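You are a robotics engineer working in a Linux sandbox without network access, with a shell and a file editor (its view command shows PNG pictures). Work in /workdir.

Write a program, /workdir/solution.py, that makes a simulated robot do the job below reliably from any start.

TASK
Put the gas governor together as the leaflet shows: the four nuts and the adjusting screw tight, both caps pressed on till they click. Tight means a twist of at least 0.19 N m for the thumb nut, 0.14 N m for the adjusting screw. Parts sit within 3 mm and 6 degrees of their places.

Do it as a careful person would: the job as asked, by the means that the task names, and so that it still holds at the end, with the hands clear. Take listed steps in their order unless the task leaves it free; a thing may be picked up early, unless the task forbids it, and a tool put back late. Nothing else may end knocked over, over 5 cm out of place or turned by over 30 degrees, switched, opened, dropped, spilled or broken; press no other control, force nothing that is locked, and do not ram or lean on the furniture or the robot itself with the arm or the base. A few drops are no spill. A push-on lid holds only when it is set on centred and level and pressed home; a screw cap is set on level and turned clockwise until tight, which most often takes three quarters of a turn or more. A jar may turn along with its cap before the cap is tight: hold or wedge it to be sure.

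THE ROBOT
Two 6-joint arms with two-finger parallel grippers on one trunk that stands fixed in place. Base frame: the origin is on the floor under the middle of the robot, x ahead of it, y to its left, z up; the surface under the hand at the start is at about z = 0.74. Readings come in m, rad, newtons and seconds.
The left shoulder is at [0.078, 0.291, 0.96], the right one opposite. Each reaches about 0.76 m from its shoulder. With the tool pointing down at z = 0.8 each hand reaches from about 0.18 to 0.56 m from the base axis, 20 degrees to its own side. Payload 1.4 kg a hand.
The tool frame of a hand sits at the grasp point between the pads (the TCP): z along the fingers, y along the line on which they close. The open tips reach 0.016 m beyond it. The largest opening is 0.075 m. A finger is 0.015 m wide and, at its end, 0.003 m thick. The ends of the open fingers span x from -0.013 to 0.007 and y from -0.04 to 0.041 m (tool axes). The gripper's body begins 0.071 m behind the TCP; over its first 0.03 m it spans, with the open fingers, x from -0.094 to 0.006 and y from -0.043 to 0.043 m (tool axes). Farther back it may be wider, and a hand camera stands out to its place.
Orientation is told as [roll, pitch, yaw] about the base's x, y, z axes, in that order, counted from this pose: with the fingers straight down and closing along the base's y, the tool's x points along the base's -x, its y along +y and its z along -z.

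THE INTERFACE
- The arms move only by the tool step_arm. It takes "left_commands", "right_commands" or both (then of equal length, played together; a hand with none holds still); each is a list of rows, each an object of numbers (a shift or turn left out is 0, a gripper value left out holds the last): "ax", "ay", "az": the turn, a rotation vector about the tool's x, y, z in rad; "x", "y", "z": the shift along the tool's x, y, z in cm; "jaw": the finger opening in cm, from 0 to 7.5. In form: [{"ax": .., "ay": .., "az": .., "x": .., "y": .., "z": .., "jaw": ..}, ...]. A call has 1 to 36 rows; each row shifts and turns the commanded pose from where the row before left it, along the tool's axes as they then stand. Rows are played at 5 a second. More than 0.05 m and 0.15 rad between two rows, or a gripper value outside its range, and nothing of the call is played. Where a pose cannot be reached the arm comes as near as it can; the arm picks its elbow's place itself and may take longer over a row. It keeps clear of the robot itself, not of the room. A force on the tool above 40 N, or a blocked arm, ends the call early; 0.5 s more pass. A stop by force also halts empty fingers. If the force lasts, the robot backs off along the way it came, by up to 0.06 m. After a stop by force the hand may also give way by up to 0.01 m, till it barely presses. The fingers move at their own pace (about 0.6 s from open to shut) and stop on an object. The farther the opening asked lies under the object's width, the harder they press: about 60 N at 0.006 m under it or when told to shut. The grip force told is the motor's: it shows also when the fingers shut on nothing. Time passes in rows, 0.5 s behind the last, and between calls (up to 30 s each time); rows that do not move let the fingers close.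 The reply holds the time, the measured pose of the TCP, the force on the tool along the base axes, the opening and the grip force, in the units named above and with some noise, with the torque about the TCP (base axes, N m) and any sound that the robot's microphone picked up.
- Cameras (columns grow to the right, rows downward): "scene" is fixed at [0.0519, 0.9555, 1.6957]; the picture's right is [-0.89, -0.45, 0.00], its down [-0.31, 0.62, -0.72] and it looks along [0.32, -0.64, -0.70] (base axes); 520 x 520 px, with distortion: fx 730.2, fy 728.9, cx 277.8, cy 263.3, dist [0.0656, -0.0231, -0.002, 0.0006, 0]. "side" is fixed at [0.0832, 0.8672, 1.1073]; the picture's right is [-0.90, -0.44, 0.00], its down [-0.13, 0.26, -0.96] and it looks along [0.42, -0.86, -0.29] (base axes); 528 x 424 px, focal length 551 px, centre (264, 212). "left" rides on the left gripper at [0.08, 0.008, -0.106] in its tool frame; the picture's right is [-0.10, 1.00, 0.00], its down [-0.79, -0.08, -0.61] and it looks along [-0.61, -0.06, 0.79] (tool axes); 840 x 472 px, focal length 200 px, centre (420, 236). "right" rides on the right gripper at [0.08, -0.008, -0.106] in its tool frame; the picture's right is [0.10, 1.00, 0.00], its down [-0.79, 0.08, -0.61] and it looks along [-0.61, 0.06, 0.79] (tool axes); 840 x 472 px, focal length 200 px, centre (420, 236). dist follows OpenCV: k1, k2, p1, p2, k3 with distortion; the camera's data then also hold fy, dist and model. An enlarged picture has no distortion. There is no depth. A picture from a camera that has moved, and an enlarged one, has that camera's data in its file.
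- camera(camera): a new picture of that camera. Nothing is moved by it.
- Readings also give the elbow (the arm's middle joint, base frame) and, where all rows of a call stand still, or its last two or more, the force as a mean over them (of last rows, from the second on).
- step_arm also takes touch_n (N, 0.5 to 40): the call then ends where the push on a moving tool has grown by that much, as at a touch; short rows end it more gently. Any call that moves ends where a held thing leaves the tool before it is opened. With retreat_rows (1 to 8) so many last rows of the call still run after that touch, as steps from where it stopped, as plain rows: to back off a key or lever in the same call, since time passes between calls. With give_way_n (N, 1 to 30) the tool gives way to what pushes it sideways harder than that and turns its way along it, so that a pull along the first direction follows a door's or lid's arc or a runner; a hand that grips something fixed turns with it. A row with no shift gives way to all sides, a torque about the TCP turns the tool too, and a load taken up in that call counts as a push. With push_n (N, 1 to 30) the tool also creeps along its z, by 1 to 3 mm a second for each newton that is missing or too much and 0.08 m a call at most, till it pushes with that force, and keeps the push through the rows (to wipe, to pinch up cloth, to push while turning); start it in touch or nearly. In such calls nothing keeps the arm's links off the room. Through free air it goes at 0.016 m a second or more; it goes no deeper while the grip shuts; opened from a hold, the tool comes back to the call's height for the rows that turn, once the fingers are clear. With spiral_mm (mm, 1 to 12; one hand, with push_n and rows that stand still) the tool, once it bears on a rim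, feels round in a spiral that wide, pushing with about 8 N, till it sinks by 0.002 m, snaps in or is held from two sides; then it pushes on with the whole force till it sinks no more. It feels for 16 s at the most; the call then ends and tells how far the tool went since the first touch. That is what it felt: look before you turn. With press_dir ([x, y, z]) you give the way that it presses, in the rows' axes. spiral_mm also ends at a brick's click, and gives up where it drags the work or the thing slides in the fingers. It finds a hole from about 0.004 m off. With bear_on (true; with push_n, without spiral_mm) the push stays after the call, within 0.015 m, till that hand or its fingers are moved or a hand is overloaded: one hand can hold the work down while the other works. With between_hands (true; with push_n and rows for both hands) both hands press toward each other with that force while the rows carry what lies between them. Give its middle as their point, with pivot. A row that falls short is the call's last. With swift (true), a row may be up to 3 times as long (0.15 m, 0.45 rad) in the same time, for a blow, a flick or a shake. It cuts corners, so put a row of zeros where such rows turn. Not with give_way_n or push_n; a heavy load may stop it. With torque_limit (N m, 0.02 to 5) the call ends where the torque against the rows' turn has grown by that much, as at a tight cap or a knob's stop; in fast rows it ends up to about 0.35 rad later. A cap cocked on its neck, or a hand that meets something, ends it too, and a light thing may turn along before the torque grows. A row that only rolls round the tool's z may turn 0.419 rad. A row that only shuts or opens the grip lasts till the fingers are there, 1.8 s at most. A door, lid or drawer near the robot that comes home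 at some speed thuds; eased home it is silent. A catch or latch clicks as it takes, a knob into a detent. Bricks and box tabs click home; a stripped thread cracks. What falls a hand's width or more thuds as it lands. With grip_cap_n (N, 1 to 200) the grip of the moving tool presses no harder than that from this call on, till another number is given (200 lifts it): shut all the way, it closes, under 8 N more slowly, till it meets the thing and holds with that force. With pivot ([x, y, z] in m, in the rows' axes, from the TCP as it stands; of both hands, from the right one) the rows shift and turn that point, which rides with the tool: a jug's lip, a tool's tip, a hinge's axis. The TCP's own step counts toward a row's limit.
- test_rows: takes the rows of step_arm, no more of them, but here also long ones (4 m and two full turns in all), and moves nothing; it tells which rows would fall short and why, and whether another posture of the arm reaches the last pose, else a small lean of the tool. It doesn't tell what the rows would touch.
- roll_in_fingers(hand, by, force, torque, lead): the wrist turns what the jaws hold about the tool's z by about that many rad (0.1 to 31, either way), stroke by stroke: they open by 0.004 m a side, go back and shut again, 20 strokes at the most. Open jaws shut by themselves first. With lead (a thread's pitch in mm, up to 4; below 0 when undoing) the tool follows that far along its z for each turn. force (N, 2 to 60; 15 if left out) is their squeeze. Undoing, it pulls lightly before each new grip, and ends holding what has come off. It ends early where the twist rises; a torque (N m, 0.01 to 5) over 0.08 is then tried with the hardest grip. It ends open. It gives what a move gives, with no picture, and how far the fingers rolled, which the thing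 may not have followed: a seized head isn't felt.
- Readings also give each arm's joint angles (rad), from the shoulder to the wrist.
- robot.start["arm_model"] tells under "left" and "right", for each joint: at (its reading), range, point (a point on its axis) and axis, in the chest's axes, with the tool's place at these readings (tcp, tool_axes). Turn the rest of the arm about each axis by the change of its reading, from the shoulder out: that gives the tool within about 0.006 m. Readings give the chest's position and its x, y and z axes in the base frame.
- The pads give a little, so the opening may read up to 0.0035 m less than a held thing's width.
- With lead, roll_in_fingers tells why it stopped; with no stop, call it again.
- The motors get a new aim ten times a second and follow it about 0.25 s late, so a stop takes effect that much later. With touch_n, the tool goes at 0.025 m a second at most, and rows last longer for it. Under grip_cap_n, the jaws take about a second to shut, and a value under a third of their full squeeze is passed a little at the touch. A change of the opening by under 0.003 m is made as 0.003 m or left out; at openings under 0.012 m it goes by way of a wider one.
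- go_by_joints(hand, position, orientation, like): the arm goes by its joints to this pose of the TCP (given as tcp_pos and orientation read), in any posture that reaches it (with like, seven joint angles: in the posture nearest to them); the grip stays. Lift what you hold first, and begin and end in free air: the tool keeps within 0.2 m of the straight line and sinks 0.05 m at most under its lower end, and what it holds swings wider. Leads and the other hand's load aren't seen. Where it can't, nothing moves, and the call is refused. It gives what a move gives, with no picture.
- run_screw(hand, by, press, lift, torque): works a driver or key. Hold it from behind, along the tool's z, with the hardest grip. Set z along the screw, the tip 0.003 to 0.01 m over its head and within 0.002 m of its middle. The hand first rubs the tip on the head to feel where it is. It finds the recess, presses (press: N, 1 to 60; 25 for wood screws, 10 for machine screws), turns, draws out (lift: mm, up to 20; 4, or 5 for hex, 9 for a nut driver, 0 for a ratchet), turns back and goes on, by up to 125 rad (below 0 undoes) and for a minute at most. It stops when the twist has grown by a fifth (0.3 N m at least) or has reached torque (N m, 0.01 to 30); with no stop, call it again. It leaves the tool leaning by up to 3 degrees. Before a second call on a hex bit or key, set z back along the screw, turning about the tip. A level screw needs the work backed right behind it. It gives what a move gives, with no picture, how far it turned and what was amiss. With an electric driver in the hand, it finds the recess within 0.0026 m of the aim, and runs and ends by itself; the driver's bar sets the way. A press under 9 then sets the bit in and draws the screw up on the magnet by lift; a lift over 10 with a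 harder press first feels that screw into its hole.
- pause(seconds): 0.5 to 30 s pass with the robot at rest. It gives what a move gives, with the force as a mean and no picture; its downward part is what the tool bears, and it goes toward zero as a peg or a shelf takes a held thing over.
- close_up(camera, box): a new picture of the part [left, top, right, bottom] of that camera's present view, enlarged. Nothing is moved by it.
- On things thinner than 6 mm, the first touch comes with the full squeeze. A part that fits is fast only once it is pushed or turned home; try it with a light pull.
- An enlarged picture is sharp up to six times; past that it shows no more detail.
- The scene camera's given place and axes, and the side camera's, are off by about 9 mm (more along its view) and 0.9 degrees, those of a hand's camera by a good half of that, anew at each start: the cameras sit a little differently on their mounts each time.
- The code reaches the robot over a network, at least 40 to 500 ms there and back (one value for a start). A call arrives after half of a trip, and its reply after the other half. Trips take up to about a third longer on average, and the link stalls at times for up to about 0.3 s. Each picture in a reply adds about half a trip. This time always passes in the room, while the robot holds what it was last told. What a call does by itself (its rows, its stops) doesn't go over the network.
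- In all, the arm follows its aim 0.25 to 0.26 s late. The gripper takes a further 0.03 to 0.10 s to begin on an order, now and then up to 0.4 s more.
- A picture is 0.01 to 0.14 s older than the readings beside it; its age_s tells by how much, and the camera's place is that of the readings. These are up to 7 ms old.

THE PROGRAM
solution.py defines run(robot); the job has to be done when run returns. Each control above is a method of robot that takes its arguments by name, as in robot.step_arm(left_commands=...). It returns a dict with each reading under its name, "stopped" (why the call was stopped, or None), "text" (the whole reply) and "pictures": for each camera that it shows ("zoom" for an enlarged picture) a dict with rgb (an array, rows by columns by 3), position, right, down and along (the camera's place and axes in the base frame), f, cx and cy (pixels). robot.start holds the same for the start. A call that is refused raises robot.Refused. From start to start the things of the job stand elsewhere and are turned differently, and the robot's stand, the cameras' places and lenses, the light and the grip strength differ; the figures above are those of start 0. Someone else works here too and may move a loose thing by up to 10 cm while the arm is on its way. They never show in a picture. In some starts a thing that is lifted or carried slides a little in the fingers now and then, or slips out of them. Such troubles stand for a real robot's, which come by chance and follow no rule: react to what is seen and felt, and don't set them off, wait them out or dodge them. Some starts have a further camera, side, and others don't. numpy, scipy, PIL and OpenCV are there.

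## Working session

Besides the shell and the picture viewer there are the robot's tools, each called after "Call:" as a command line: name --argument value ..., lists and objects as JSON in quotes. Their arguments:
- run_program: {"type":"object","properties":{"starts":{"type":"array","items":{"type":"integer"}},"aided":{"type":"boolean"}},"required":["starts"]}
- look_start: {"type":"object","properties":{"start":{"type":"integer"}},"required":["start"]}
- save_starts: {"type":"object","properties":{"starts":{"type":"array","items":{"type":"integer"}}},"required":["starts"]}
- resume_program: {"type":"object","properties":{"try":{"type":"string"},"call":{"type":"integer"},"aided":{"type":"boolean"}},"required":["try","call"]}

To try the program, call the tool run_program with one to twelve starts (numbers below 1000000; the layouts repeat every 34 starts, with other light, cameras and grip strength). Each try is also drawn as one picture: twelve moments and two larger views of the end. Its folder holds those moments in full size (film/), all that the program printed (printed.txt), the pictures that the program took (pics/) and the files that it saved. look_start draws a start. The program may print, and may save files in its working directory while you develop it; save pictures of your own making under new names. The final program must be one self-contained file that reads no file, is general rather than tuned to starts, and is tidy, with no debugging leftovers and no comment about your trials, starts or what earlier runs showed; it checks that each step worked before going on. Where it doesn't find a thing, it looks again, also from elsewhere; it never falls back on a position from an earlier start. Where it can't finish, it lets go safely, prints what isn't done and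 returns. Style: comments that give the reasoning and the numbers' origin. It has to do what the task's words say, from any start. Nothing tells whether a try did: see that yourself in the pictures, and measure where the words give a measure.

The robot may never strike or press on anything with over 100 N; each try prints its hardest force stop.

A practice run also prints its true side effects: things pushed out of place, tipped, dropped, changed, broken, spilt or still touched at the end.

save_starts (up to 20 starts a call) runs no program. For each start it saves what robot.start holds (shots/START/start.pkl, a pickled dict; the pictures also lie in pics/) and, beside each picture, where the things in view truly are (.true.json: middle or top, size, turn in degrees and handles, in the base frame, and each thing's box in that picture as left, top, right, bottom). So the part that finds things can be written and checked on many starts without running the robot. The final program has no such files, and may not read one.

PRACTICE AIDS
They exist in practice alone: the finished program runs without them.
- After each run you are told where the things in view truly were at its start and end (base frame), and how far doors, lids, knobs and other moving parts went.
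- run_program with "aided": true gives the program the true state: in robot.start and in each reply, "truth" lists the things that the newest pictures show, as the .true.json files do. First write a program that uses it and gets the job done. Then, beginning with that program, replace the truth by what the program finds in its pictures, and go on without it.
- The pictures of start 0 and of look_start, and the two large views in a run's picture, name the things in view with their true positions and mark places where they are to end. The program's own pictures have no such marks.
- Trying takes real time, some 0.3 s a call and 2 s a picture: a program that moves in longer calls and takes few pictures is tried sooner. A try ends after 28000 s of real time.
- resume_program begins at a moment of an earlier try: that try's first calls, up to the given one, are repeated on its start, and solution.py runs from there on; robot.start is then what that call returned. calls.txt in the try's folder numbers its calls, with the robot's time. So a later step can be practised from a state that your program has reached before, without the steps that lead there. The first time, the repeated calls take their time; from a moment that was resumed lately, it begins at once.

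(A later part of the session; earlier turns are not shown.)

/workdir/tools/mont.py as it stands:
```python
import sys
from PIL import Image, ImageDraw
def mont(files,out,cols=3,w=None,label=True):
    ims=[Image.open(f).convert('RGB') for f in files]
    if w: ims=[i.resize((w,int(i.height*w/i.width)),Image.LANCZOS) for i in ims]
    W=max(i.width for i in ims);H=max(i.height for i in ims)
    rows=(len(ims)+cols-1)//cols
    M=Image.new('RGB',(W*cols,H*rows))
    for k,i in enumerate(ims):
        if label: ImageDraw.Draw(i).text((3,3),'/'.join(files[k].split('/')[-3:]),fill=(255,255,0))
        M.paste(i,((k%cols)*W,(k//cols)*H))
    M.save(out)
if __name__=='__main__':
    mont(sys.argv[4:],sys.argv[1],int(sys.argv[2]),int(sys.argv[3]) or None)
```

```bash
cd /workdir && cat runs/076_start215/printed.txt | tail -12; ls runs/076_start215/film; awk '{if($2+0>1880) print}' runs/076_start215/calls.txt | awk '{printf "%s:%s:%s ", $1,$2,substr($4,1,4)}' | cut -c1-5000; python3 tools/mont.py /tmp/m1.png 4 400 $(ls runs/076_start222/film/11* runs/076_start219/film/11* runs/076_start220/film/11* runs/076_start215/film/11*)
```

```text
The thumb nut is tight at 0.37 N m.
The thumb nut is tight at 0.42 N m.
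The adjusting screw is tight at 0.30 N m.
Trying again, as the right arm was stopped on its way.
Trying again, as the test point cap or something near it stopped the fingers.
Trying again, as the right arm was stopped on its way.
Trying again, as the right arm was stopped on its way.
Trying again, as the test point cap or something near it stopped the fingers.
Trying again, as the test point cap or something near it stopped the fingers.
The test point cap has clicked.
The dust cap has clicked.
The governor is put together.
00_0s.png
01_71s.png
02_120s.png
03_242s.png
04_463s.png
05_632s.png
06_870s.png
07_1071s.png
08_1466s.png
09_2001s.png
10_2220s.png
11_2463s.png
1232:1883.5:step 1233:1884.5:step 1234:1885.8:paus 1235:1886.2:clos 1236:1889.4:step 1237:1890.4:step 1238:1891.4:step 1239:1892.5:step 1240:1899.3:step 1241:1905.7:step 1242:1912.3:step 1243:1913.7:paus 1244:1914.0:clos 1245:1916.2:step 1246:1917.3:step 1247:1918.3:step 1248:1924.9:step 1249:1929.6:step 1250:1930.9:paus 1251:1931.2:clos 1252:1933.4:step 1253:1934.6:step 1254:1936.2:step 1255:1937.9:step 1256:1939.5:step 1257:1940.9:step 1258:1941.9:step 1259:1943.6:step 1260:1944.9:paus 1261:1945.2:clos 1262:1946.7:clos 1263:1951.0:step 1264:1952.0:step 1265:1953.3:paus 1266:1953.7:came 1267:1956.1:step 1268:1957.4:paus 1269:1959.2:step 1270:1960.6:step 1271:1961.6:step 1272:1962.9:paus 1273:1963.2:came 1274:1965.2:step 1275:1966.5:paus 1276:1966.9:clos 1277:1968.5:step 1278:1969.8:paus 1279:1970.1:clos 1280:1971.8:step 1281:1973.5:step 1282:1974.9:step 1283:1979.5:step 1284:1980.6:step 1285:1981.9:paus 1286:1982.2:came 1287:1984.4:step 1288:1985.7:paus 1289:1986.0:came 1290:1988.3:step 1291:1989.6:paus 1292:1989.9:came 1293:1992.3:step 1294:1993.6:paus 1295:1994.0:came 1296:1996.2:step 1297:1997.5:paus 1298:1997.8:came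 1299:2000.6:step 1300:2001.9:paus 1301:2002.2:came 1302:2005.0:step 1303:2006.3:paus 1304:2006.7:came 1305:2009.5:step 1306:2011.1:step 1307:2012.4:paus 1308:2012.8:came 1309:2015.0:step 1310:2016.3:paus 1311:2016.6:came 1312:2018.8:step 1313:2020.1:paus 1314:2020.5:came 1315:2022.7:step 1316:2024.0:paus 1317:2024.3:came 1318:2026.5:step 1319:2027.8:paus 1320:2028.2:came 1321:2030.9:step 1322:2032.2:paus 1323:2032.5:came 1324:2035.1:step 1325:2036.5:paus 1326:2036.8:came 1327:2040.2:step 1328:2044.0:step 1329:2045.0:step 1330:2046.3:paus 1331:2046.7:clos 1332:2049.4:step 1333:2050.8:paus 1334:2051.1:came 1335:2053.3:step 1336:2054.6:paus 1337:2056.4:step 1338:2057.8:step 1339:2058.8:step 1340:2060.1:paus 1341:2060.4:came 1342:2062.7:step 1343:2064.0:paus 1344:2065.8:step 1345:2067.1:step 1346:2068.1:step 1347:2069.4:paus 1348:2069.7:came 1349:2071.7:step 1350:2073.1:paus 1351:2073.4:clos 1352:2075.0:step 1353:2076.3:paus 1354:2076.6:clos 1355:2078.6:step 1356:2080.3:step 1357:2081.7:step 1358:2086.3:step 1359:2087.3:step 1360:2088.7:paus 1361:2088.9:came 1362:2091.1:step 1363:2092.5:paus 1364:2092.8:came 1365:2095.0:step 1366:2096.3:paus 1367:2096.6:came 1368:2099.0:step 1369:2100.3:paus 1370:2100.6:came 1371:2103.0:step 1372:2104.3:paus 1373:2104.6:came 1374:2107.5:step 1375:2108.9:paus 1376:2109.2:came 1377:2112.0:step 1378:2113.4:paus 1379:2113.7:came 1380:2116.5:step 1381:2118.1:step 1382:2119.4:paus 1383:2119.7:came 1384:2121.7:step 1385:2123.1:paus 1386:2123.4:came 1387:2125.6:step 1388:2126.9:paus 1389:2127.2:came 1390:2129.4:step 1391:2130.8:paus 1392:2131.1:came 1393:2133.2:step 1394:2134.6:paus 1395:2134.9:came 1396:2137.5:step 1397:2138.8:paus 1398:2139.1:came 1399:2141.7:step 1400:2143.0:paus 1401:2143.3:came 1402:2146.7:step 1403:2150.5:step 1404:2151.5:step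 1405:2152.9:paus 1406:2153.2:clos 1407:2155.9:step 1408:2157.2:paus 1409:2157.5:came 1410:2159.6:step 1411:2160.9:paus 1412:2161.2:clos 1413:2162.8:step 1414:2164.1:paus 1415:2164.4:clos 1416:2166.3:step 1417:2167.9:step 1418:2169.4:step 1419:2174.0:step 1420:2175.1:step 1421:2176.4:paus 1422:2176.7:came 1423:2178.9:step 1424:2180.2:paus 1425:2180.5:came 1426:2182.8:step 1427:2184.2:paus 1428:2184.5:came 1429:2186.9:step 1430:2188.2:paus 1431:2188.5:came 1432:2191.0:step 1433:2192.4:paus 1434:2192.7:came 1435:2195.6:step 1436:2196.6:step 1437:2197.9:paus 1438:2198.2:came 1439:2201.0:step 1440:2202.3:paus 1441:2202.6:came 1442:2205.4:step 1443:2207.0:step 1444:2208.3:paus 1445:2208.7:came 1446:2210.6:step 1447:2212.0:paus 1448:2212.3:came 1449:2214.5:step 1450:2215.8:paus 1451:2216.1:came 1452:2218.3:step 1453:2219.6:paus 1454:2219.9:came 1455:2222.1:step 1456:2223.4:paus 1457:2223.8:came 1458:2226.4:step 1459:2227.7:paus 1460:2228.1:came 1461:2230.9:step 1462:2232.2:paus 1463:2232.6:came 1464:2235.9:step 1465:2239.8:step 1466:2240.8:step 1467:2242.1:paus 1468:2242.4:clos 1469:2245.1:step 1470:2246.4:paus 1471:2246.8:came 1472:2248.8:step 1473:2250.1:paus 1474:2250.4:clos 1475:2251.9:step 1476:2252.9:step 1477:2253.9:step 1478:2254.9:step 1479:2256.3:paus 1480:2256.6:clos 1481:2258.6:step 1482:2259.6:step 1483:2260.7:step 1484:2262.3:step 1485:2263.9:step 1486:2265.2:paus 1487:2265.6:clos 1488:2267.7:step 1489:2270.0:step 1490:2271.0:step 1491:2272.3:paus 1492:2272.7:clos 1493:2273.2:clos 1494:2275.7:step 1495:2277.0:paus 1496:2277.4:clos 1497:2278.6:step 1498:2279.6:step 1499:2280.9:paus 1500:2281.2:clos 1501:2283.4:step 1502:2284.6:step 1503:2285.9:paus 1504:2286.3:clos 1505:2288.4:step 1506:2289.5:step 1507:2290.5:step 1508:2291.5:step 1509:2292.5:step 1510:2293.5:step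 1511:2294.6:step 1512:2295.6:step 1513:2296.6:step 1514:2297.7:step 1515:2299.0:paus 1516:2300.5:step 1517:2302.1:step 1518:2304.0:step 1519:2305.0:step 1520:2306.0:step 1521:2308.7:step 1522:2310.7:step 1523:2312.0:step 1524:2313.2:step 1525:2314.6:paus 15
```

View /workdir/runs/076_start222/film.png

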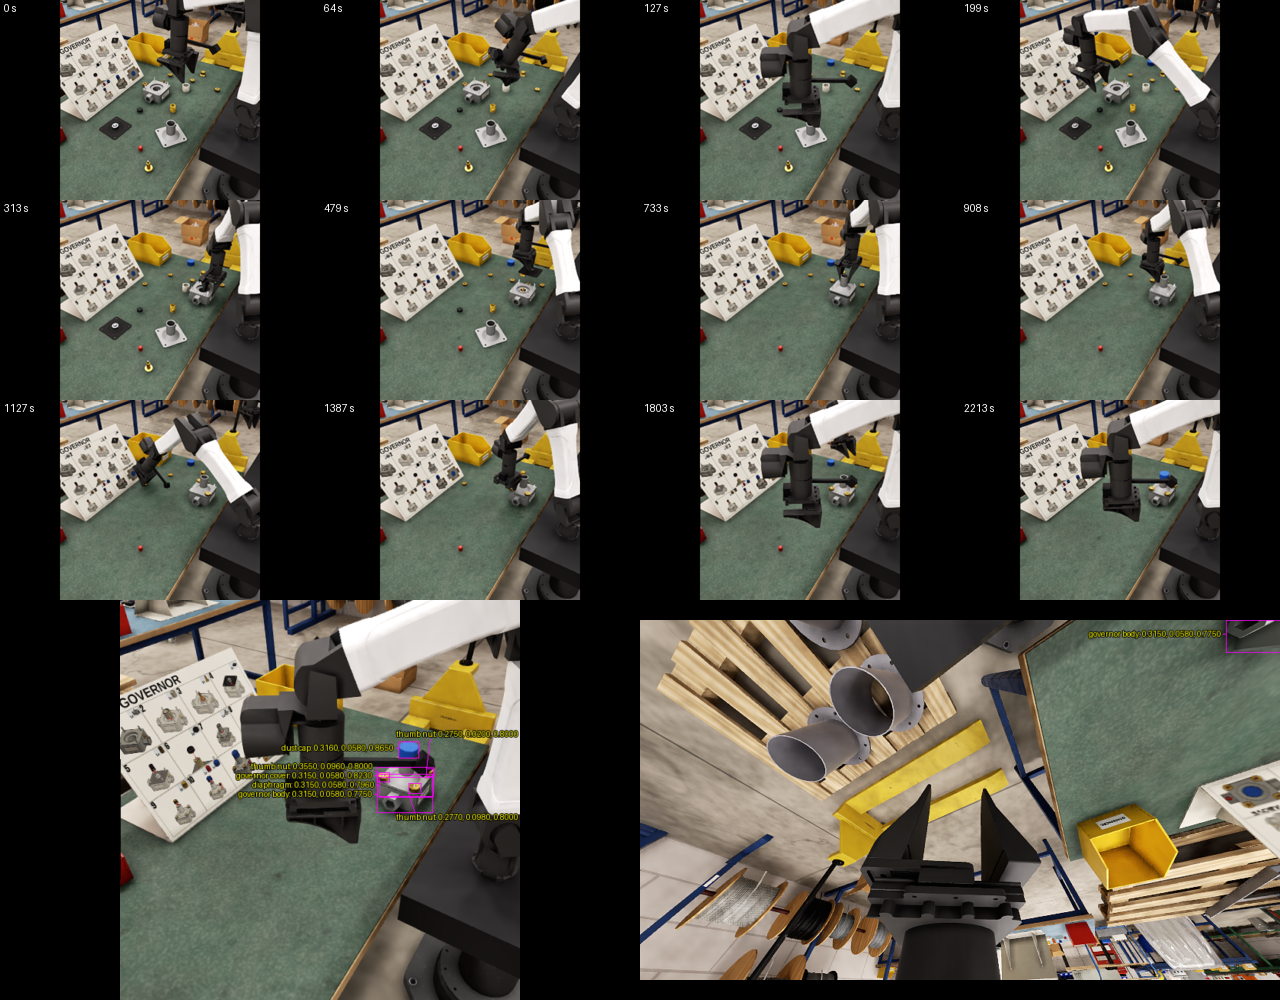

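```bash
cd /workdir && cat > tools/picat.py <<'E'
"""picture files of a run near robot times: pairs the picture-taking calls with the files in order"""
import sys,glob,os
def table(run):
    F=sorted(glob.glob(f'/workdir/runs/{run}/pics/*.png'),key=lambda f:int(os.path.basename(f).split('_')[0]))
    F=[f for f in F if not os.path.basename(f).startswith('000_')]
    C=[(int(l.split()[0]),float(l.split()[1])) for l in open(f'/workdir/runs/{run}/calls.txt') if l.split()[-1] in('camera','close_up')]
    assert len(F)==len(C),(len(F),len(C))
    return [(n,t,f) for (n,t),f in zip(C,F)]
if __name__=='__main__':
    T=table(sys.argv[1])
    for a in sys.argv[2:]: print(min(T,key=lambda r:abs(r[1]-float(a)))[2])
E
python3 tools/mont.py /tmp/m1.png 3 520 $(python3 tools/picat.py 076_start215 1953.7 1963.2 1966.9 1970.1 2046.7 2051 2073.4 2076.6 2164.4 2246.8 2250.4 2256.6); python3 - <<'E'
import sys;sys.path.insert(0,'tools')
from picat import table
for r in ('076_start222','076_start219','076_start220'):
    print(r,' '.join('%d%s'%(t,'z' if 'zoom' in f else '') for n,t,f in table(r) if 'zoom' in f and (t>2100 if r.endswith('222') else 230<t<420 if r.endswith('219') else 800<t<1150)))
E
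```

```text
076_start222 2107z 2109z 2125z 2128z 2137z 2145z 2146z 2147z 2153z 2159z 2166z 2204z 2206z
076_start219 230z 240z 250z 252z 262z 267z 276z 287z 290z 299z 310z 326z 335z 338z 346z 350z 351z 353z 356z 376z 376z 380z 380z 392z 395z 401z 407z 407z 407z 411z 413z 416z
076_start220 828z 829z 839z 842z 853z 859z 860z 865z 868z 873z 877z 892z 893z 919z 919z 939z 940z 953z 957z 957z 968z 975z 987z 987z 1002z 1006z 1019z 1025z 1026z 1029z 1033z 1051z 1052z 1065z 1068z 1077z 1083z 1095z 1110z 1116z 1126z 1132z 1132z 1133z 1134z 1137z 1143z
```

View /tmp/m1.png

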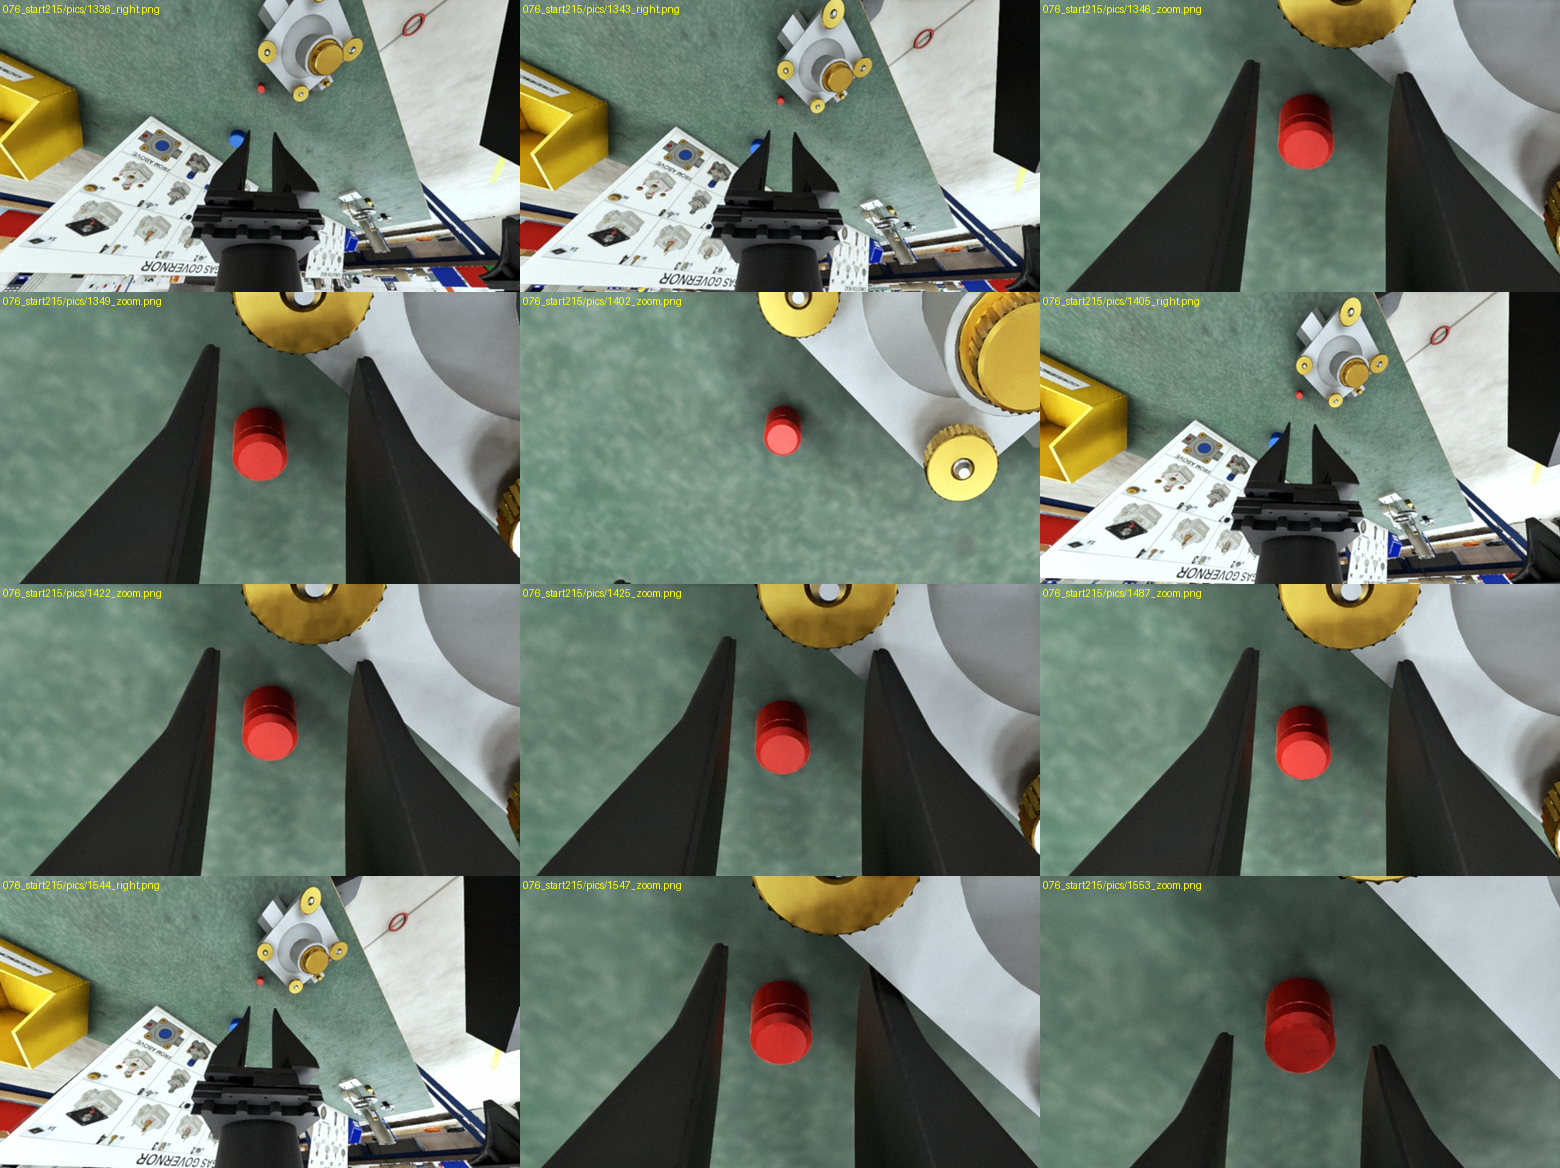

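```bash
cd /workdir; md5sum solution.py /tmp/solution_076.py; ls runs | tail -15; cat runs/076_start219/printed.txt; echo ----; cat runs/076_start220/printed.txt; echo ----; cat runs/076_start222/printed.txt; echo ---; cat runs/076_start215/printed.txt
```

```text
5f97332b46a8f5a02fbc3cd0511b942e  solution.py
5f97332b46a8f5a02fbc3cd0511b942e  /tmp/solution_076.py
075_start201
075_start211
075_start30
076_start215
076_start216
076_start217
076_start218
076_start219
076_start220
076_start221
076_start222
076_start223
076_start224
076_start32
076_start33
The thumb nut is tight at 0.32 N m.
The thumb nut is tight at 0.32 N m.
The thumb nut is tight at 0.34 N m.
The thumb nut is tight at 0.34 N m.
The adjusting screw is tight at 0.31 N m.
Trying again, as the test point cap is not where it was.
The test point cap has clicked.
The dust cap has clicked.
The governor is put together.
----
Trying again, as the body is not in the fingers.
The thumb nut is tight at 0.34 N m.
The thumb nut is tight at 0.34 N m.
The thumb nut is tight at 0.33 N m.
Trying again, as the thumb nut is not in the fingers.
The thumb nut is tight at 0.43 N m.
The adjusting screw is tight at 0.26 N m.
The test point cap has clicked.
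The dust cap has clicked.
The governor is put together.
----
The thumb nut is tight at 0.32 N m.
The thumb nut is tight at 0.41 N m.
Trying again, as the thumb nut is not in the fingers.
The thumb nut is tight at 0.35 N m.
The thumb nut is tight at 0.37 N m.
Trying again, as the adjusting screw is not in the fingers.
The adjusting screw is tight at 0.35 N m.
The test point cap has clicked.
The dust cap has clicked.
The governor is put together.
---
Trying again, as the filter ring is not where it was.
The thumb nut is tight at 0.38 N m.
The thumb nut is tight at 0.36 N m.
The thumb nut is tight at 0.37 N m.
The thumb nut is tight at 0.42 N m.
The adjusting screw is tight at 0.30 N m.
Trying again, as the right arm was stopped on its way.
Trying again, as the test point cap or something near it stopped the fingers.
Trying again, as the right arm was stopped on its way.
Trying again, as the right arm was stopped on its way.
Trying again, as the test point cap or something near it stopped the fingers.
Trying again, as the test point cap or something near it stopped the fingers.
The test point cap has clicked.
The dust cap has clicked.
The governor is put together.
```

```bash
cd /workdir; cat tools/picat.py; for s in 219 220 222; do echo == $s; wc -l runs/076_start$s/calls.txt; ls runs/076_start$s/pics | wc -l; tail -5 runs/076_start$s/calls.txt; ls runs/076_start$s; done
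```

```text
"""picture files of a run near robot times: pairs the picture-taking calls with the files in order"""
import sys,glob,os
def table(run):
    F=sorted(glob.glob(f'/workdir/runs/{run}/pics/*.png'),key=lambda f:int(os.path.basename(f).split('_')[0]))
    F=[f for f in F if not os.path.basename(f).startswith('000_')]
    C=[(int(l.split()[0]),float(l.split()[1])) for l in open(f'/workdir/runs/{run}/calls.txt') if l.split()[-1] in('camera','close_up')]
    assert len(F)==len(C),(len(F),len(C))
    return [(n,t,f) for (n,t),f in zip(C,F)]
if __name__=='__main__':
    T=table(sys.argv[1])
    for a in sys.argv[2:]: print(min(T,key=lambda r:abs(r[1]-float(a)))[2])
== 219
1451 runs/076_start219/calls.txt
606
1447 1995.2 s pause
1448 1995.4 s close_up
1449 1996.9 s close_up
1450 1998.0 s step_arm
1451 2001.9 s step_arm
calls.txt
film
film.png
pics
printed.txt
solution.py
== 220
1646 runs/076_start220/calls.txt
686
1642 2656.8 s pause
1643 2657.2 s close_up
1644 2659.1 s close_up
1645 2660.5 s step_arm
1646 2663.2 s step_arm
calls.txt
film
film.png
pics
printed.txt
solution.py
== 222
1508 runs/076_start222/calls.txt
642
1504 2204.6 s close_up
1505 2206.2 s close_up
1506 2207.5 s step_arm
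1507 2212.2 s step_arm
1508 2213.2 s step_arm
calls.txt
film
film.png
pics
printed.txt
solution.py
```

```bash
cd /workdir; cat src/60_handling.py
```

```text
# ---------------------------------------------------------------- picking up and setting down

class Lost(Trouble):
    """A thing is not where it was thought to be. Its pose is dropped, so that it is looked for."""

    def __init__(self, thing, how='is not where it was'):
        super().__init__(f'the {thing.name} {how}')
        thing.pose = None


# For each part: its width where it is gripped, the height of the fingertips over its foot, and the
# squeeze (N). The tips stay just above any shoulder, and high enough to clear the governor.
HOLDS = {
    'body': (35.2, 22.0, 200), 'filter ring': (36.0, 19.0, 30), 'valve spindle': (8.0, 35.5, 40),
    'diaphragm': (26.8, 5.0, 3), 'spring': (24.0, 22.0, 25), 'spring button': (26.0, 5.5, 25),
    'cover': (36.0, 36.0, 200), 'thumb nut': (24.0, 4.0, 30), 'adjusting screw': (24.0, 13.5, 30),
    'dust cap': (43.0, 11.0, 25), 'test point cap': (15.0, 7.0, 25),
}
# Where along its axis a toppled part is gripped, and its width there.
WAISTS = {'filter ring': (17, 36.0), 'valve spindle': (21, 12.4), 'spring': (19, 24.0), 'spring button': (10, 26.0),
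          'thumb nut': (9.5, 24.0), 'adjusting screw': (10, 28.5), 'dust cap': (14, 43.0), 'test point cap': (10, 15.0)}
RUBBER = 'diaphragm'  # the whole of it narrows in a grip, by about 1 mm for each newton
TILTS = np.radians([0, 12, 22, 30, 37, 43, 48])  # beyond the last one the camera meets the bench
# Leaning back, the hand's slide meets it at 35 degrees. From the one limit to the other, the hand turns a
# toppled part so far that it falls the rest of the way.
RIGHTING = np.radians([46, -31])


class Grasp:
    """A way to hold a thing; `grip` is the thing's pose in the tool frame. The body is wider than the jaws
    open, so it is taken by the wall between its bore and a side, or the end of a port."""

    def __init__(self, arm, thing, heading, tilt, side=0, ahead=0.0):
        self.arm, self.thing, self.tilt = arm, thing, tilt
        self.width, tip, self.squeeze = HOLDS[thing.name]
        self.rise = thing.shape.height - tip + 14
        # The part's axis crosses the pads 5 mm behind their tips, whose lower corner is at `tip`.
        pads = 5 * math.cos(tilt) + 6 * abs(math.sin(tilt))
        spot = thing.pose @ [0, 0, tip + pads]
        self.posture = Pose()  # how it is to be set down
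        if thing.toppled:
            waist, self.width = WAISTS[thing.name]
            spot = thing.pose @ [0, 0, waist]
            spot[2] = max(spot[2], TABLE + 2.5 + pads)
            self.rise = thing.posts[:, 3].max() - spot[2] + pads + 14
        if side:
            # The inner finger's edges meet the bore's rim 14.8 mm from its axis, if their middle is abreast of it.
            self.width += 23.9 * math.sin(heading - thing.pose.yaw) ** 2
            spot += about_z(heading) @ [13.4 * tilt - 6, side * (14.8 + self.width / 2), 0]
        axes = pointing_down(heading, tilt)
        spot += about_z(heading) @ [ahead, 0, 0]
        self.grip = Pose(spot - axes @ [0, 0, Gripper.TIP - 5], axes).inv() @ thing.pose
        self.empty = self.width - max(3.5, 0.35 * self.width)  # an opening that tells that the thing is gone
        self.askew = thing.lying and abs(ahead) + abs(math.sin(heading - thing.pose.azimuth)) > 0.01
        if self.askew:
            self.straddle()
        if thing.toppled:
            self.lay(tilt)
        self.opening = self.width + 12
        self.room = self.score = None

    def straddle(self):
        """Sets the fingers round whatever of a lying thing is between them. Being askew to it, they turn it
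        as they shut, so any opening that is left will do."""
        points = self.grip @ self.thing.shape.filling
        across = points[Gripper(0).contains(points * [1, 0, 1], 3.0), 1]
        self.grip = self.grip.moved([0, -(across.min() + across.max()) / 2, 0])
        self.width, self.empty = np.ptp(across) + 2, 4.0

    def lay(self, tilt):
        """Plans to set the thing down as it lies in the fingers when the hand has this tilt."""
        held = Pose(R=pointing_down(0, tilt) @ self.grip.R)
        leaning = self.thing.shape.leaning(held.lean)
        self.posture = Pose(leaning.t, about_z(-held.azimuth) @ held.R)

    def fouls(self):
        """Whether the fingers would shut on a wider part of a toppled thing, such as the spindle's disc."""
        edges = self.grip @ self.thing.shape.blocks()[0]
        return self.thing.toppled and not self.askew and Gripper(self.width + 7).contains(edges, 2.0).any()

    def pose(self, place=None):
        """The tool's pose with the thing at a place, or else where it stands."""
        return (place or self.thing.pose) @ self.grip.inv()

    def landing(self, place):
        """The tool's pose to set the thing down. One that has swung in the fingers is rather left leaning
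        than levelled by a tilt that takes the hand's back into the bench."""
        hull = Gripper(self.width).hull()
        while (self.pose(place) @ hull[hull[:, 2] < -40])[:, 2].min() < TABLE + 2 and self.pose(place).lean < 3:
            place = Pose(place.t, rotation(0.02 * unit(np.cross(UP, self.pose(place).R[:, 2]))) @ place.R)
        return self.pose(place)


class Handler:
    def __init__(self, robot):
        self.link = Link(robot)
        self.arms = [Arm(self.link, 'left'), Arm(self.link, 'right')]
        self.bench = Bench()
        self.reserved = []
        self.active = None  # the arm that is out over the bench

    # moving about

    def move(self, arm, pose, **options):
        if arm.held is self.bench.body:
            options.setdefault('stride', 12)  # it is near the arm's payload
        for _ in range(3):
            stopped = arm.line(pose, **options)['stopped']
            if not stopped:
                return
            self.feel(arm)
            if 'left the tool' not in stopped:  # a light grip may lose touch for a moment and yet hold
                break
        raise Trouble(f'the {arm.name} arm was stopped on its way')

    def feel(self, arm):
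        """Checks by the jaws' opening that a held thing is still between them."""
        self.link.rest()
        grasp = arm.grasp
        if grasp and arm.opening < grasp.empty:
            arm.grasp = None
            self.bench.things.append(grasp.thing)
            raise Lost(grasp.thing, 'is not in the fingers')

    def above(self, arm, pose, extra=0.0):
        """The pose lifted until the fingers and their load clear all parts on the bench."""
        lowest = (pose @ [0, 0, Gripper.TIP])[2] - 5
        if arm.grasp:
            load = pose @ arm.grasp.grip
            lowest = min(lowest, load.t[2] - arm.held.shape.radius * math.sin(load.lean))
            lowest -= 20 * arm.held.toppled  # room for the hand to swing
        return arm.drawn_in(pose.raised(max(0.0, self.bench.ceiling() + extra - lowest)))

    def leeway(self, arm, pose, points):
        """The least room that points in the tool frame have to the furniture and to the robot. That keeps
        clear of itself by its readings, so these count too."""
        return min(self.bench.room(pose @ points), off_robot(pose @ points) - 3, off_robot(arm.as_read(pose) @ points))

    def across(self, arm, goal):
        """The ends of the way to above a goal: so high that it is nowhere tight, or no more so than they are."""
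        points = Gripper(arm.opening if arm.grasp else 75).hull()
        if arm.grasp:
            points = np.vstack([points, arm.grasp.grip @ arm.held.shape.blocks()[0]])
        for extra in range(0, 200, 20):
            start, end = self.above(arm, arm.pose, extra), self.above(arm, goal, extra)
            rooms = [self.leeway(arm, pose, points) for pose in [start] + arm.between(start, end, 15)]
            if min(rooms) >= min(rooms[0], rooms[-1], 12) - 3:
                break
        if extra: say('  over', extra, start.t, end.t, np.array([rooms[0], min(rooms), rooms[-1]]))  #DBG
        return [start, end]

    def travel(self, arm, goal, opening=None):
        """Goes up, across and down, after getting the other arm out of the way. Empty jaws open meanwhile."""
        if self.active not in (None, arm):
            self.park(self.active)
        self.active, opening = arm, None if arm.grasp else opening
        for leg, pose in enumerate(self.across(arm, goal) + [goal]):
            step = arm.pose.inv() @ pose
            if np.linalg.norm(step.t) > 4 or np.linalg.norm(rotvec(step.R)) > 0.03:
                self.move(arm, pose, opening=opening if leg else None)
        if opening is not None and abs(arm.opening - opening) > 2:
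            arm.jaws(opening)

    def park(self, arm):
        self.active = None
        self.travel(arm, self.above(arm, Pose([250, 430 * arm.side, 950], pointing_down(0.6 * arm.side))))
        self.active = None

    def room(self, arm, pose, opening, rise, things, bend=BEND):
        """The least room that the hand has at a pose and on its way there from above; negative if
        a joint comes within 2 degrees of its limit, or the elbow is bent by less than `bend`."""
        hover = pose.raised(rise)
        if min(arm.margin(pose), arm.margin(hover)) < 0.035 or min(arm.bend(pose), arm.bend(hover)) < bend:
            return -100.0
        hull = Gripper(opening).hull()
        if pose.R[2, 0] > 0.1:
            hull = np.vstack([hull, pose.inv() @ arm.wrist(pose)])  # leaning back brings it down among the things
        points, top = pose @ hull, self.above(arm, hover)
        path = np.vstack([points, hover.moved((top.t - hover.t) / 2) @ hull, hover @ hull])
        rear = points[hull[:, 2] < -40]
        # The camera has to see over half of what lies round the fingertips, and all of it is best. With the
        # hand tilted by 20 degrees or more, it is so low that not only the beam gets in the way.
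        eye = hover @ arm.mount.t
        sight = 40 - 80 * behind_beam(eye, pose.t + circle(12)).mean()
        if pose.lean < 2.8:
            sight = min(sight, 3 + clearance(np.linspace(pose @ [0, 0, Gripper.TIP - 5], eye, 24), things))
        return min(clearance(path, things), rear[:, 2].min() - TABLE, self.leeway(arm, pose, hull), sight)

    def grasps(self, thing, arms, tilts, things, bend=BEND, tight=False):
        """All ways to take a thing that leave the hand 3 mm of room, the best first. In a `tight` spot 2 mm
        have to do, the jaws open less, the hand may also lean back, the pads may take the thing by their
        edges, and a lying thing may be taken askew."""
        found, turns, aheads = [], np.arange(-105, 106, 15), [0]
        if tight:
            tilts, turns, aheads = np.r_[tilts, -TILTS[1:4]], np.arange(-126, 127, 7), [0, -6, 4.5]
        for arm in arms:
            bearing = arm.bearing(thing.pose.t)
            ways = [(bearing + turn, 0, ahead) for turn in np.radians(turns) for ahead in aheads]
            if thing.name == 'body':
                ways = [(thing.pose.yaw + k * math.pi / 2, side, 0) for k in range(4) for side in (1, -1)]
            elif thing.lying:
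                ways = [(thing.pose.azimuth + k * math.pi, 0, 0) for k in (0, 1)] + ways * tight
            for heading, side, ahead in ways:
                for tilt in tilts if arm.distance(thing.pose.t) < 740 else ():
                    grasp = Grasp(arm, thing, heading, tilt, side, ahead)
                    grasp.opening -= 5 * tight
                    pose = grasp.pose()
                    grasp.room = self.room(arm, pose, grasp.opening, grasp.rise, things, bend)
                    if grasp.room > 3 - tight and not grasp.fouls():
                        grasp.score = (min(grasp.room, 14) + 40 * min(arm.margin(pose), 0.12) - 12 * abs(tilt)
                                       + 25 * min(arm.bend(pose), 0.8) - 1.5 * abs(wrap(heading - bearing))
                                       - 0.7 * abs(ahead))
                        # Held square on, the narrowed diaphragm still spans the studs, and the cover hides less.
                        if thing.name in PLATES:
                            grasp.score -= 12 * abs(wrap(heading - thing.pose.yaw, math.pi / 2))
                        if grasp.askew:
                            grasp.score -= 4 + 8 * abs(wrap(heading - thing.pose.azimuth, math.pi / 2))
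                        found.append(grasp)
        return sorted(found, key=lambda grasp: -grasp.score)

    def onward_grasps(self, thing, arms, things, bend=BEND):
        """The grasps that get on with the job: from straight above, or for a toppled thing those that right it."""
        if not thing.toppled:
            return self.grasps(thing, arms, TILTS[:1], things, bend)
        grasps = self.grasps(thing, arms, RIGHTING, things, bend)
        for grasp in grasps:
            grasp.lay(RIGHTING.sum() - grasp.tilt)
        return [grasp for grasp in grasps if grasp.posture.lean < thing.pose.lean - 1]

    # seeing; a right fit finds half of an outline or more, a wrong one under a third

    def match(self, view, thing, lean, spot, reach):
        """The best fit of a thing that rests near a spot with this lean, at any turn."""
        shape, known = thing.shape, self.bench.others(thing)
        others = [(other.shape, other.pose) for other in known]
        pose, ranges = standing(spot) @ shape.leaning(lean), (0.96, 0.98, 1, 1.02, 1.04)
        sigmas = shape.doubts(pose, 7, 0.008)
        if not lean:
            yaws = shape.yaws(min(shape.symmetry, math.pi) / 2, 0.08)
            return locate(view, shape, pose, reach, sigmas, others, yaws, ranges, level=True)
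        # A gleaming stem passes for a rim seen edge on, so each eighth of the turn gets its own fit.
        sectors = [yaws for yaws in np.array_split(shape.yaws(math.pi, 0.08, lean), 8) if len(yaws)]
        fit = max((locate(view, shape, pose, reach + shape.height / 4, sigmas, others, yaws, ranges, level=True)
                   for yaws in sectors), key=lambda fit: fit.support)
        # Such a plain outline is also found on the leaflet, on other parts and among shadows.
        fit.support *= allowance(pose) * stands_out(view, Thing(thing.name, fit.pose), known)
        return fit

    def measure(self, arm, thing, reach, turn=0.05):
        """Fits a standing thing near its pose. Its height is left free, as the arm is a few mm off in that too."""
        shape = thing.shape
        others = [(other.shape, other.pose) for other in self.bench.others(thing)]
        view = arm.look(thing.pose @ [0, 0, shape.height / 2], shape.size + reach / 2)
        if arm.grasp and arm.held.shape.symmetry:
            view.blot(*view.blockers[-1])
        fit = locate(view, shape, thing.pose, reach, shape.doubts(thing.pose, 5, 0.006), others,
                     yaws=shape.yaws(turn, 0.05, thing.pose.lean), ranges=(0.975, 1, 1.025), level=True)
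        log('observe', thing.name, fit, np.r_[fit.pose.t - thing.pose.t, math.degrees(wrap(fit.pose.yaw - thing.pose.yaw))], view, [(shape, fit.pose, others)])  #DBG
        return fit

    def observe(self, arm, thing, reach=20.0):
        """Measures a thing afresh, and returns how far it was off. A poor fit is followed by a wider search."""
        fit = self.measure(arm, thing, reach)
        if fit.support <= 0.43:
            fit = max(fit, self.measure(arm, thing, 32, 0.4), key=lambda fit: fit.support)
        if fit.support * allowance(thing.pose) < 0.35:
            raise Lost(thing)
        return thing.adopt(fit.pose)

    def glimpse(self, arm, thing):
        """The same where only a strip of it shows past the held thing, which is too little for a wide search."""
        fit = self.measure(arm, thing, 6)
        return thing.adopt(fit.pose) if fit.support > 0.43 and fit.shown > 50 else 0.0

    def glance(self, arm):
        """Before the hand goes down: a thing nearby that has left its place may now be in the way."""
        for thing in self.bench.vacated(Plan([arm.look()])):
            if np.linalg.norm(thing.pose.t[:2] - arm.pose.t[:2]) < 200 + thing.shape.radius:
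                raise Lost(thing)

    def inspect(self, arm):
        """Measures how the held thing lies in the fingers. It may have slid along the pads, or swung round
        the line on which they close."""
        self.feel(arm)
        grasp, shape = arm.grasp, arm.held.shape
        if arm.held.name == RUBBER:
            shape = shape.squashed(unit(grasp.grip.R[1] * [1, 1, 0]), min(1.0, (arm.opening + 0.2) / grasp.width))
        expected, pads = arm.pose @ grasp.grip, arm.pose @ Pose([0, 0, Gripper.TIP - 5])
        view = arm.look(expected @ [0, 0, shape.height / 2], shape.size + 5)
        view.blockers.pop()

        def likelihood(fit):
            """Swung far enough, a rim lies edge on and fits any straight edge behind it. So each move costs
            support, 0.1 for 5 mm or 0.2 rad, except for sliding outward, which is what held things do."""
            slide = pads.inv() @ fit.pose @ expected.inv() @ pads
            return fit.support - math.hypot(*slide.t[:2], min(slide.t[2], 0)) / 50 - slide.lean / 2
        sigmas = [1.5, 1.5, 1.0, 0.03, 0.03, shape.yaw_doubt]
        fit = locate(view, shape, expected, 3, sigmas, yaws=shape.yaws(0.05))
        fit = refine(view, shape, fit.pose, sigmas, prior=expected, reach=1.0)
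        if fit.support < 0.55:
            others = [locate(view, shape, pads @ Pose(R=rotation([0, swing, 0])) @ pads.inv() @ expected, 10,
                             [3, 3, 3, 0.08, 0.08, shape.yaw_doubt], yaws=shape.yaws(0.1),
                             ranges=(0.95, 0.975, 1, 1.025, 1.05), keep=1) for swing in np.arange(-4, 5) * 0.09]
            # The best of many tries always gains a little, so it has to gain more than that.
            fit = max([fit] + others, key=lambda other: likelihood(other) + 0.05 * (other is fit))
        seen = arm.pose.inv() @ fit.pose
        log('inspect', arm.held.name, fit, np.r_[seen.t - grasp.grip.t, np.degrees(rotvec(seen.R @ grasp.grip.R.T))], view, [(shape, fit.pose)])  #DBG
        if likelihood(fit) > 0.32:
            grasp.grip = seen

    # taking and leaving

    def lower(self, arm, pose, force, stride=1.5):
        """Sinks slowly toward a pose until something bears `force`. Returns how far above it the tool ends.
        The joints' friction can pass for a touch, so one counts only if the next try gets no farther."""
        for _ in range(6):
            before = arm.pose.t[2]
            stopped = arm.line(pose, stride=stride, touch_n=force)['stopped']
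            rd(arm, 'lower')  #DBG
            if arm.pose.t[2] < pose.t[2] + 1 or arm.pose.t[2] > before - (0.8 if stopped else 0.1):
                break
        return arm.pose.t[2] - pose.t[2]

    def pick(self, grasp):
        arm, thing = grasp.arm, grasp.thing
        self.travel(arm, self.above(arm, grasp.pose().raised(grasp.rise)), grasp.opening)
        self.glance(arm)
        self.move(arm, grasp.pose().raised(grasp.rise))
        if self.observe(arm, thing) > 12:
            raise Trouble(f'the {thing.name} has moved')
        arm.settle(grasp.pose().raised(grasp.rise - 8), 0.8)
        if self.observe(arm, thing, 6) > 5:
            raise Trouble(f'the {thing.name} has moved')
        thing.steady = False
        if self.lower(arm, grasp.pose(), 8, stride=4) < 3:
            arm.settle(grasp.pose(), 0.8, stride=4, touch_n=10)
            arm.jaws(0, grip_cap_n=grasp.squeeze)
            rd(arm, 'shut')  #DBG
            if arm.opening > grasp.width + 4:
                arm.jaws(min(arm.opening + 8, 75))
        if arm.opening > grasp.width + 4:
            self.move(arm, arm.pose.raised(grasp.rise), stride=8)
            raise Lost(thing, 'or something near it stopped the fingers')
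        arm.grasp, grasp.grip = grasp, arm.pose.inv() @ thing.pose
        self.bench.things.remove(thing)
        self.move(arm, arm.pose.raised(12), stride=4)
        self.inspect(arm)

    def release(self, arm, gap=4.0):
        """Opens a little and draws the fingers straight up, clear of the thing."""
        grasp, arm.grasp = arm.grasp, None
        arm.jaws(max(grasp.width + 2 * gap, 15))
        self.move(arm, arm.drawn_in(arm.pose.raised(grasp.rise)), stride=8)

    def set_down(self, arm, place):
        grasp, thing, toppled = arm.grasp, arm.held, arm.held.toppled
        self.travel(arm, self.above(arm, grasp.landing(place)))
        self.glance(arm)
        self.inspect(arm)
        landing = grasp.landing(place)
        self.move(arm, landing.raised(14))
        arm.settle(landing.raised(8), 1.5)
        self.lower(arm, landing.raised(-12), 9 if thing is self.bench.body else 4)
        thing.pose = thing.settled(arm.pose @ grasp.grip)
        self.bench.things.append(thing)
        self.release(arm)
        self.observe(arm, thing)
        # Which end of a lying part is which shows poorly, so it may now be standing on its head.
        if toppled and not thing.toppled and thing.leans[-1] > 3:
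            view = arm.look(thing.pose @ [0, 0, thing.shape.height / 2], thing.shape.size + 20)
            fit = max((self.match(view, thing, lean, thing.pose.t, 8) for lean in (0, math.pi)),
                      key=lambda fit: fit.merit)
            log('righted', thing.name, fit, math.degrees(fit.pose.lean), view, [(thing.shape, fit.pose)])  #DBG
            if fit.pose.lean > 1:
                thing.pose = thing.settled(fit.pose)

    @contextmanager
    def keeping_free(self, stand_in):
        """Meanwhile nothing is set down where this thing would stand."""
        self.reserved.append(stand_in)
        try:
            yield
        finally:
            self.reserved.pop()

    def free_place(self, grasp, takers, strict, ignored=()):
        """Where a thing, held in this way, can be set down: best, or if `strict` only, where one of
        `takers` gets it from above, some 350 mm from its base. None if there is no place."""
        arm, thing = grasp.arm, grasp.thing
        heading = heading_of(grasp.pose(grasp.posture))
        least = 3 if thing.toppled else 7  # room for the hand, which has to come near the bench to right a thing
        things = self.bench.others(thing, *ignored) + self.reserved
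        posts = np.vstack([other.posts for other in things] + [np.zeros(4)])
        spots = np.mgrid[245:640:15, -560:560:15].reshape(2, -1).T.astype(float)
        free = (np.linalg.norm(spots[:, None] - posts[:, :2], axis=2) - posts[:, 2]).min(1)
        free = np.minimum(free, self.bench.on_mat[Plan.cells(spots)]) - thing.shape.radius
        reach = np.min([abs(np.linalg.norm(spots - taker.base, axis=1) - 355) for taker in takers], 0)
        stretch = np.linalg.norm(spots - arm.base, axis=1) - 450
        cost = (4 * np.maximum(45 - free, 0) + 3 * np.maximum(reach - 70, 0) + 3 * np.maximum(stretch, 0)
                + 0.2 * np.linalg.norm(spots - thing.pose.t[:2], axis=1))
        good = (free > 16) & (stretch < 170) & (reach < (125 if strict else 250))
        for spot in spots[good][np.argsort(cost[good])][:250]:
            for turn in (0, 0.4, -0.4, 0.8, -0.8, 1.3, -1.3):
                place = standing(spot, arm.bearing(spot) + turn - heading) @ grasp.posture
                if self.room(arm, grasp.pose(place), grasp.width + 8, grasp.rise, things) > least:
                    # The place is only known to some mm, so the taker needs room to spare.
                    there = Thing(thing.name, thing.settled(place))
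                    if not strict or any(way.room > least + 1 for way in
                                         self.onward_grasps(there, takers, things, BEND + 0.15)):
                        return place
                    if not there.toppled:  # an upright one is as good or bad at any turn
                        break
        return None

    def shift(self, thing, takers, strict):
        """Brings a thing to a free place, with the hand tilted if need be. Returns whether there was a way."""
        return self.carry(self.grasps(thing, self.arms, TILTS, self.bench.others(thing), 0.0), takers, strict)

    def places(self, grasps, takers, strict, ignored=()):
        """Yields the best of these grasps for each arm and tilt, with a free place, if there is one."""
        best = {(grasp.arm, grasp.tilt): grasp for grasp in reversed(grasps)}
        for grasp in sorted(best.values(), key=lambda grasp: -grasp.score):
            place = self.free_place(grasp, takers, strict, ignored)
            if place:
                yield grasp, place

    def carry(self, grasps, takers, strict):
        """Moves a thing by one of these grasps, unless it would end much as it is. Returns whether it did."""
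        for grasp, place in self.places(grasps, takers, strict):
            change = grasp.thing.pose.inv() @ place
            if strict or np.linalg.norm(change.t) > 30 or change.lean > 0.5:
                say('shift', grasp.thing.name, grasp.thing.pose.t[:2], place.t[:2], round(math.degrees(grasp.thing.pose.lean)), round(math.degrees(place.lean)), grasp.arm.name, round(math.degrees(grasp.tilt)))  #DBG
                self.pick(grasp)
                self.set_down(grasp.arm, place)
                return True
        return False

    def loose_near(self, thing, place):
        """The other loose parts within a hand's length of a place, the nearest first."""
        gaps = {other: np.linalg.norm(other.pose.t - place.t) - other.shape.radius
                for other in self.bench.others(thing, self.bench.body)}
        return [other for other in sorted(gaps, key=gaps.get) if gaps[other] < 160]

    def free(self, thing, tight=False):
        """Moves a neighbour that keeps the hands from a thing. Returns whether there was one."""
        with self.keeping_free(Thing('cover', thing.pose)):
            return any(self.grasps(thing, self.arms, TILTS, self.bench.others(thing, other), 0.0, tight)
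                       and self.shift(other, self.arms, False) for other in self.loose_near(thing, thing.pose))

    def make_room(self, thing, grasps, takers):
        """Moves a part away from where a thing could be handed over. Returns whether there was one."""
        for _, place in self.places(grasps, takers, True, self.bench.others(self.bench.body)):
            with self.keeping_free(Thing('body', place)):
                return any(self.shift(other, self.arms, False) for other in self.loose_near(thing, place))
        return False

    def bring(self, thing, takers):
        """Makes one move toward having a thing where `takers` get it. Returns whether there was any."""
        for tight in (False, True):
            grasps = self.grasps(thing, self.arms, TILTS, self.bench.others(thing), 0.0, tight)
            if (self.carry(grasps, takers, True) or self.carry(grasps, takers, False)
                    or self.make_room(thing, grasps, takers) or self.free(thing, tight)):
                return True
        return False

    def fetch(self, thing, takers):
        """Returns the one of `takers` that then holds the thing from straight above. A part that is
        stuck on the governor is first stood on the bench, where it comes to lie level."""
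        for _ in range(7):
            arms = self.arms if thing.toppled else takers
            grasps = self.onward_grasps(thing, arms, self.bench.others(thing))
            if thing.toppled:
                if self.carry(grasps, arms, True) or self.carry(grasps, arms, False):
                    continue
            elif grasps and thing.grounded:
                self.pick(grasps[0])
                return grasps[0].arm
            if not self.bring(thing, arms):
                break
        raise Trouble(f'the {thing.name} could not be brought within reach')

    def empty_hands(self):
        for arm in self.arms:
            if arm.grasp:
                self.set_down(arm, self.free_place(arm.grasp, [arm], False) or arm.held.pose)
```

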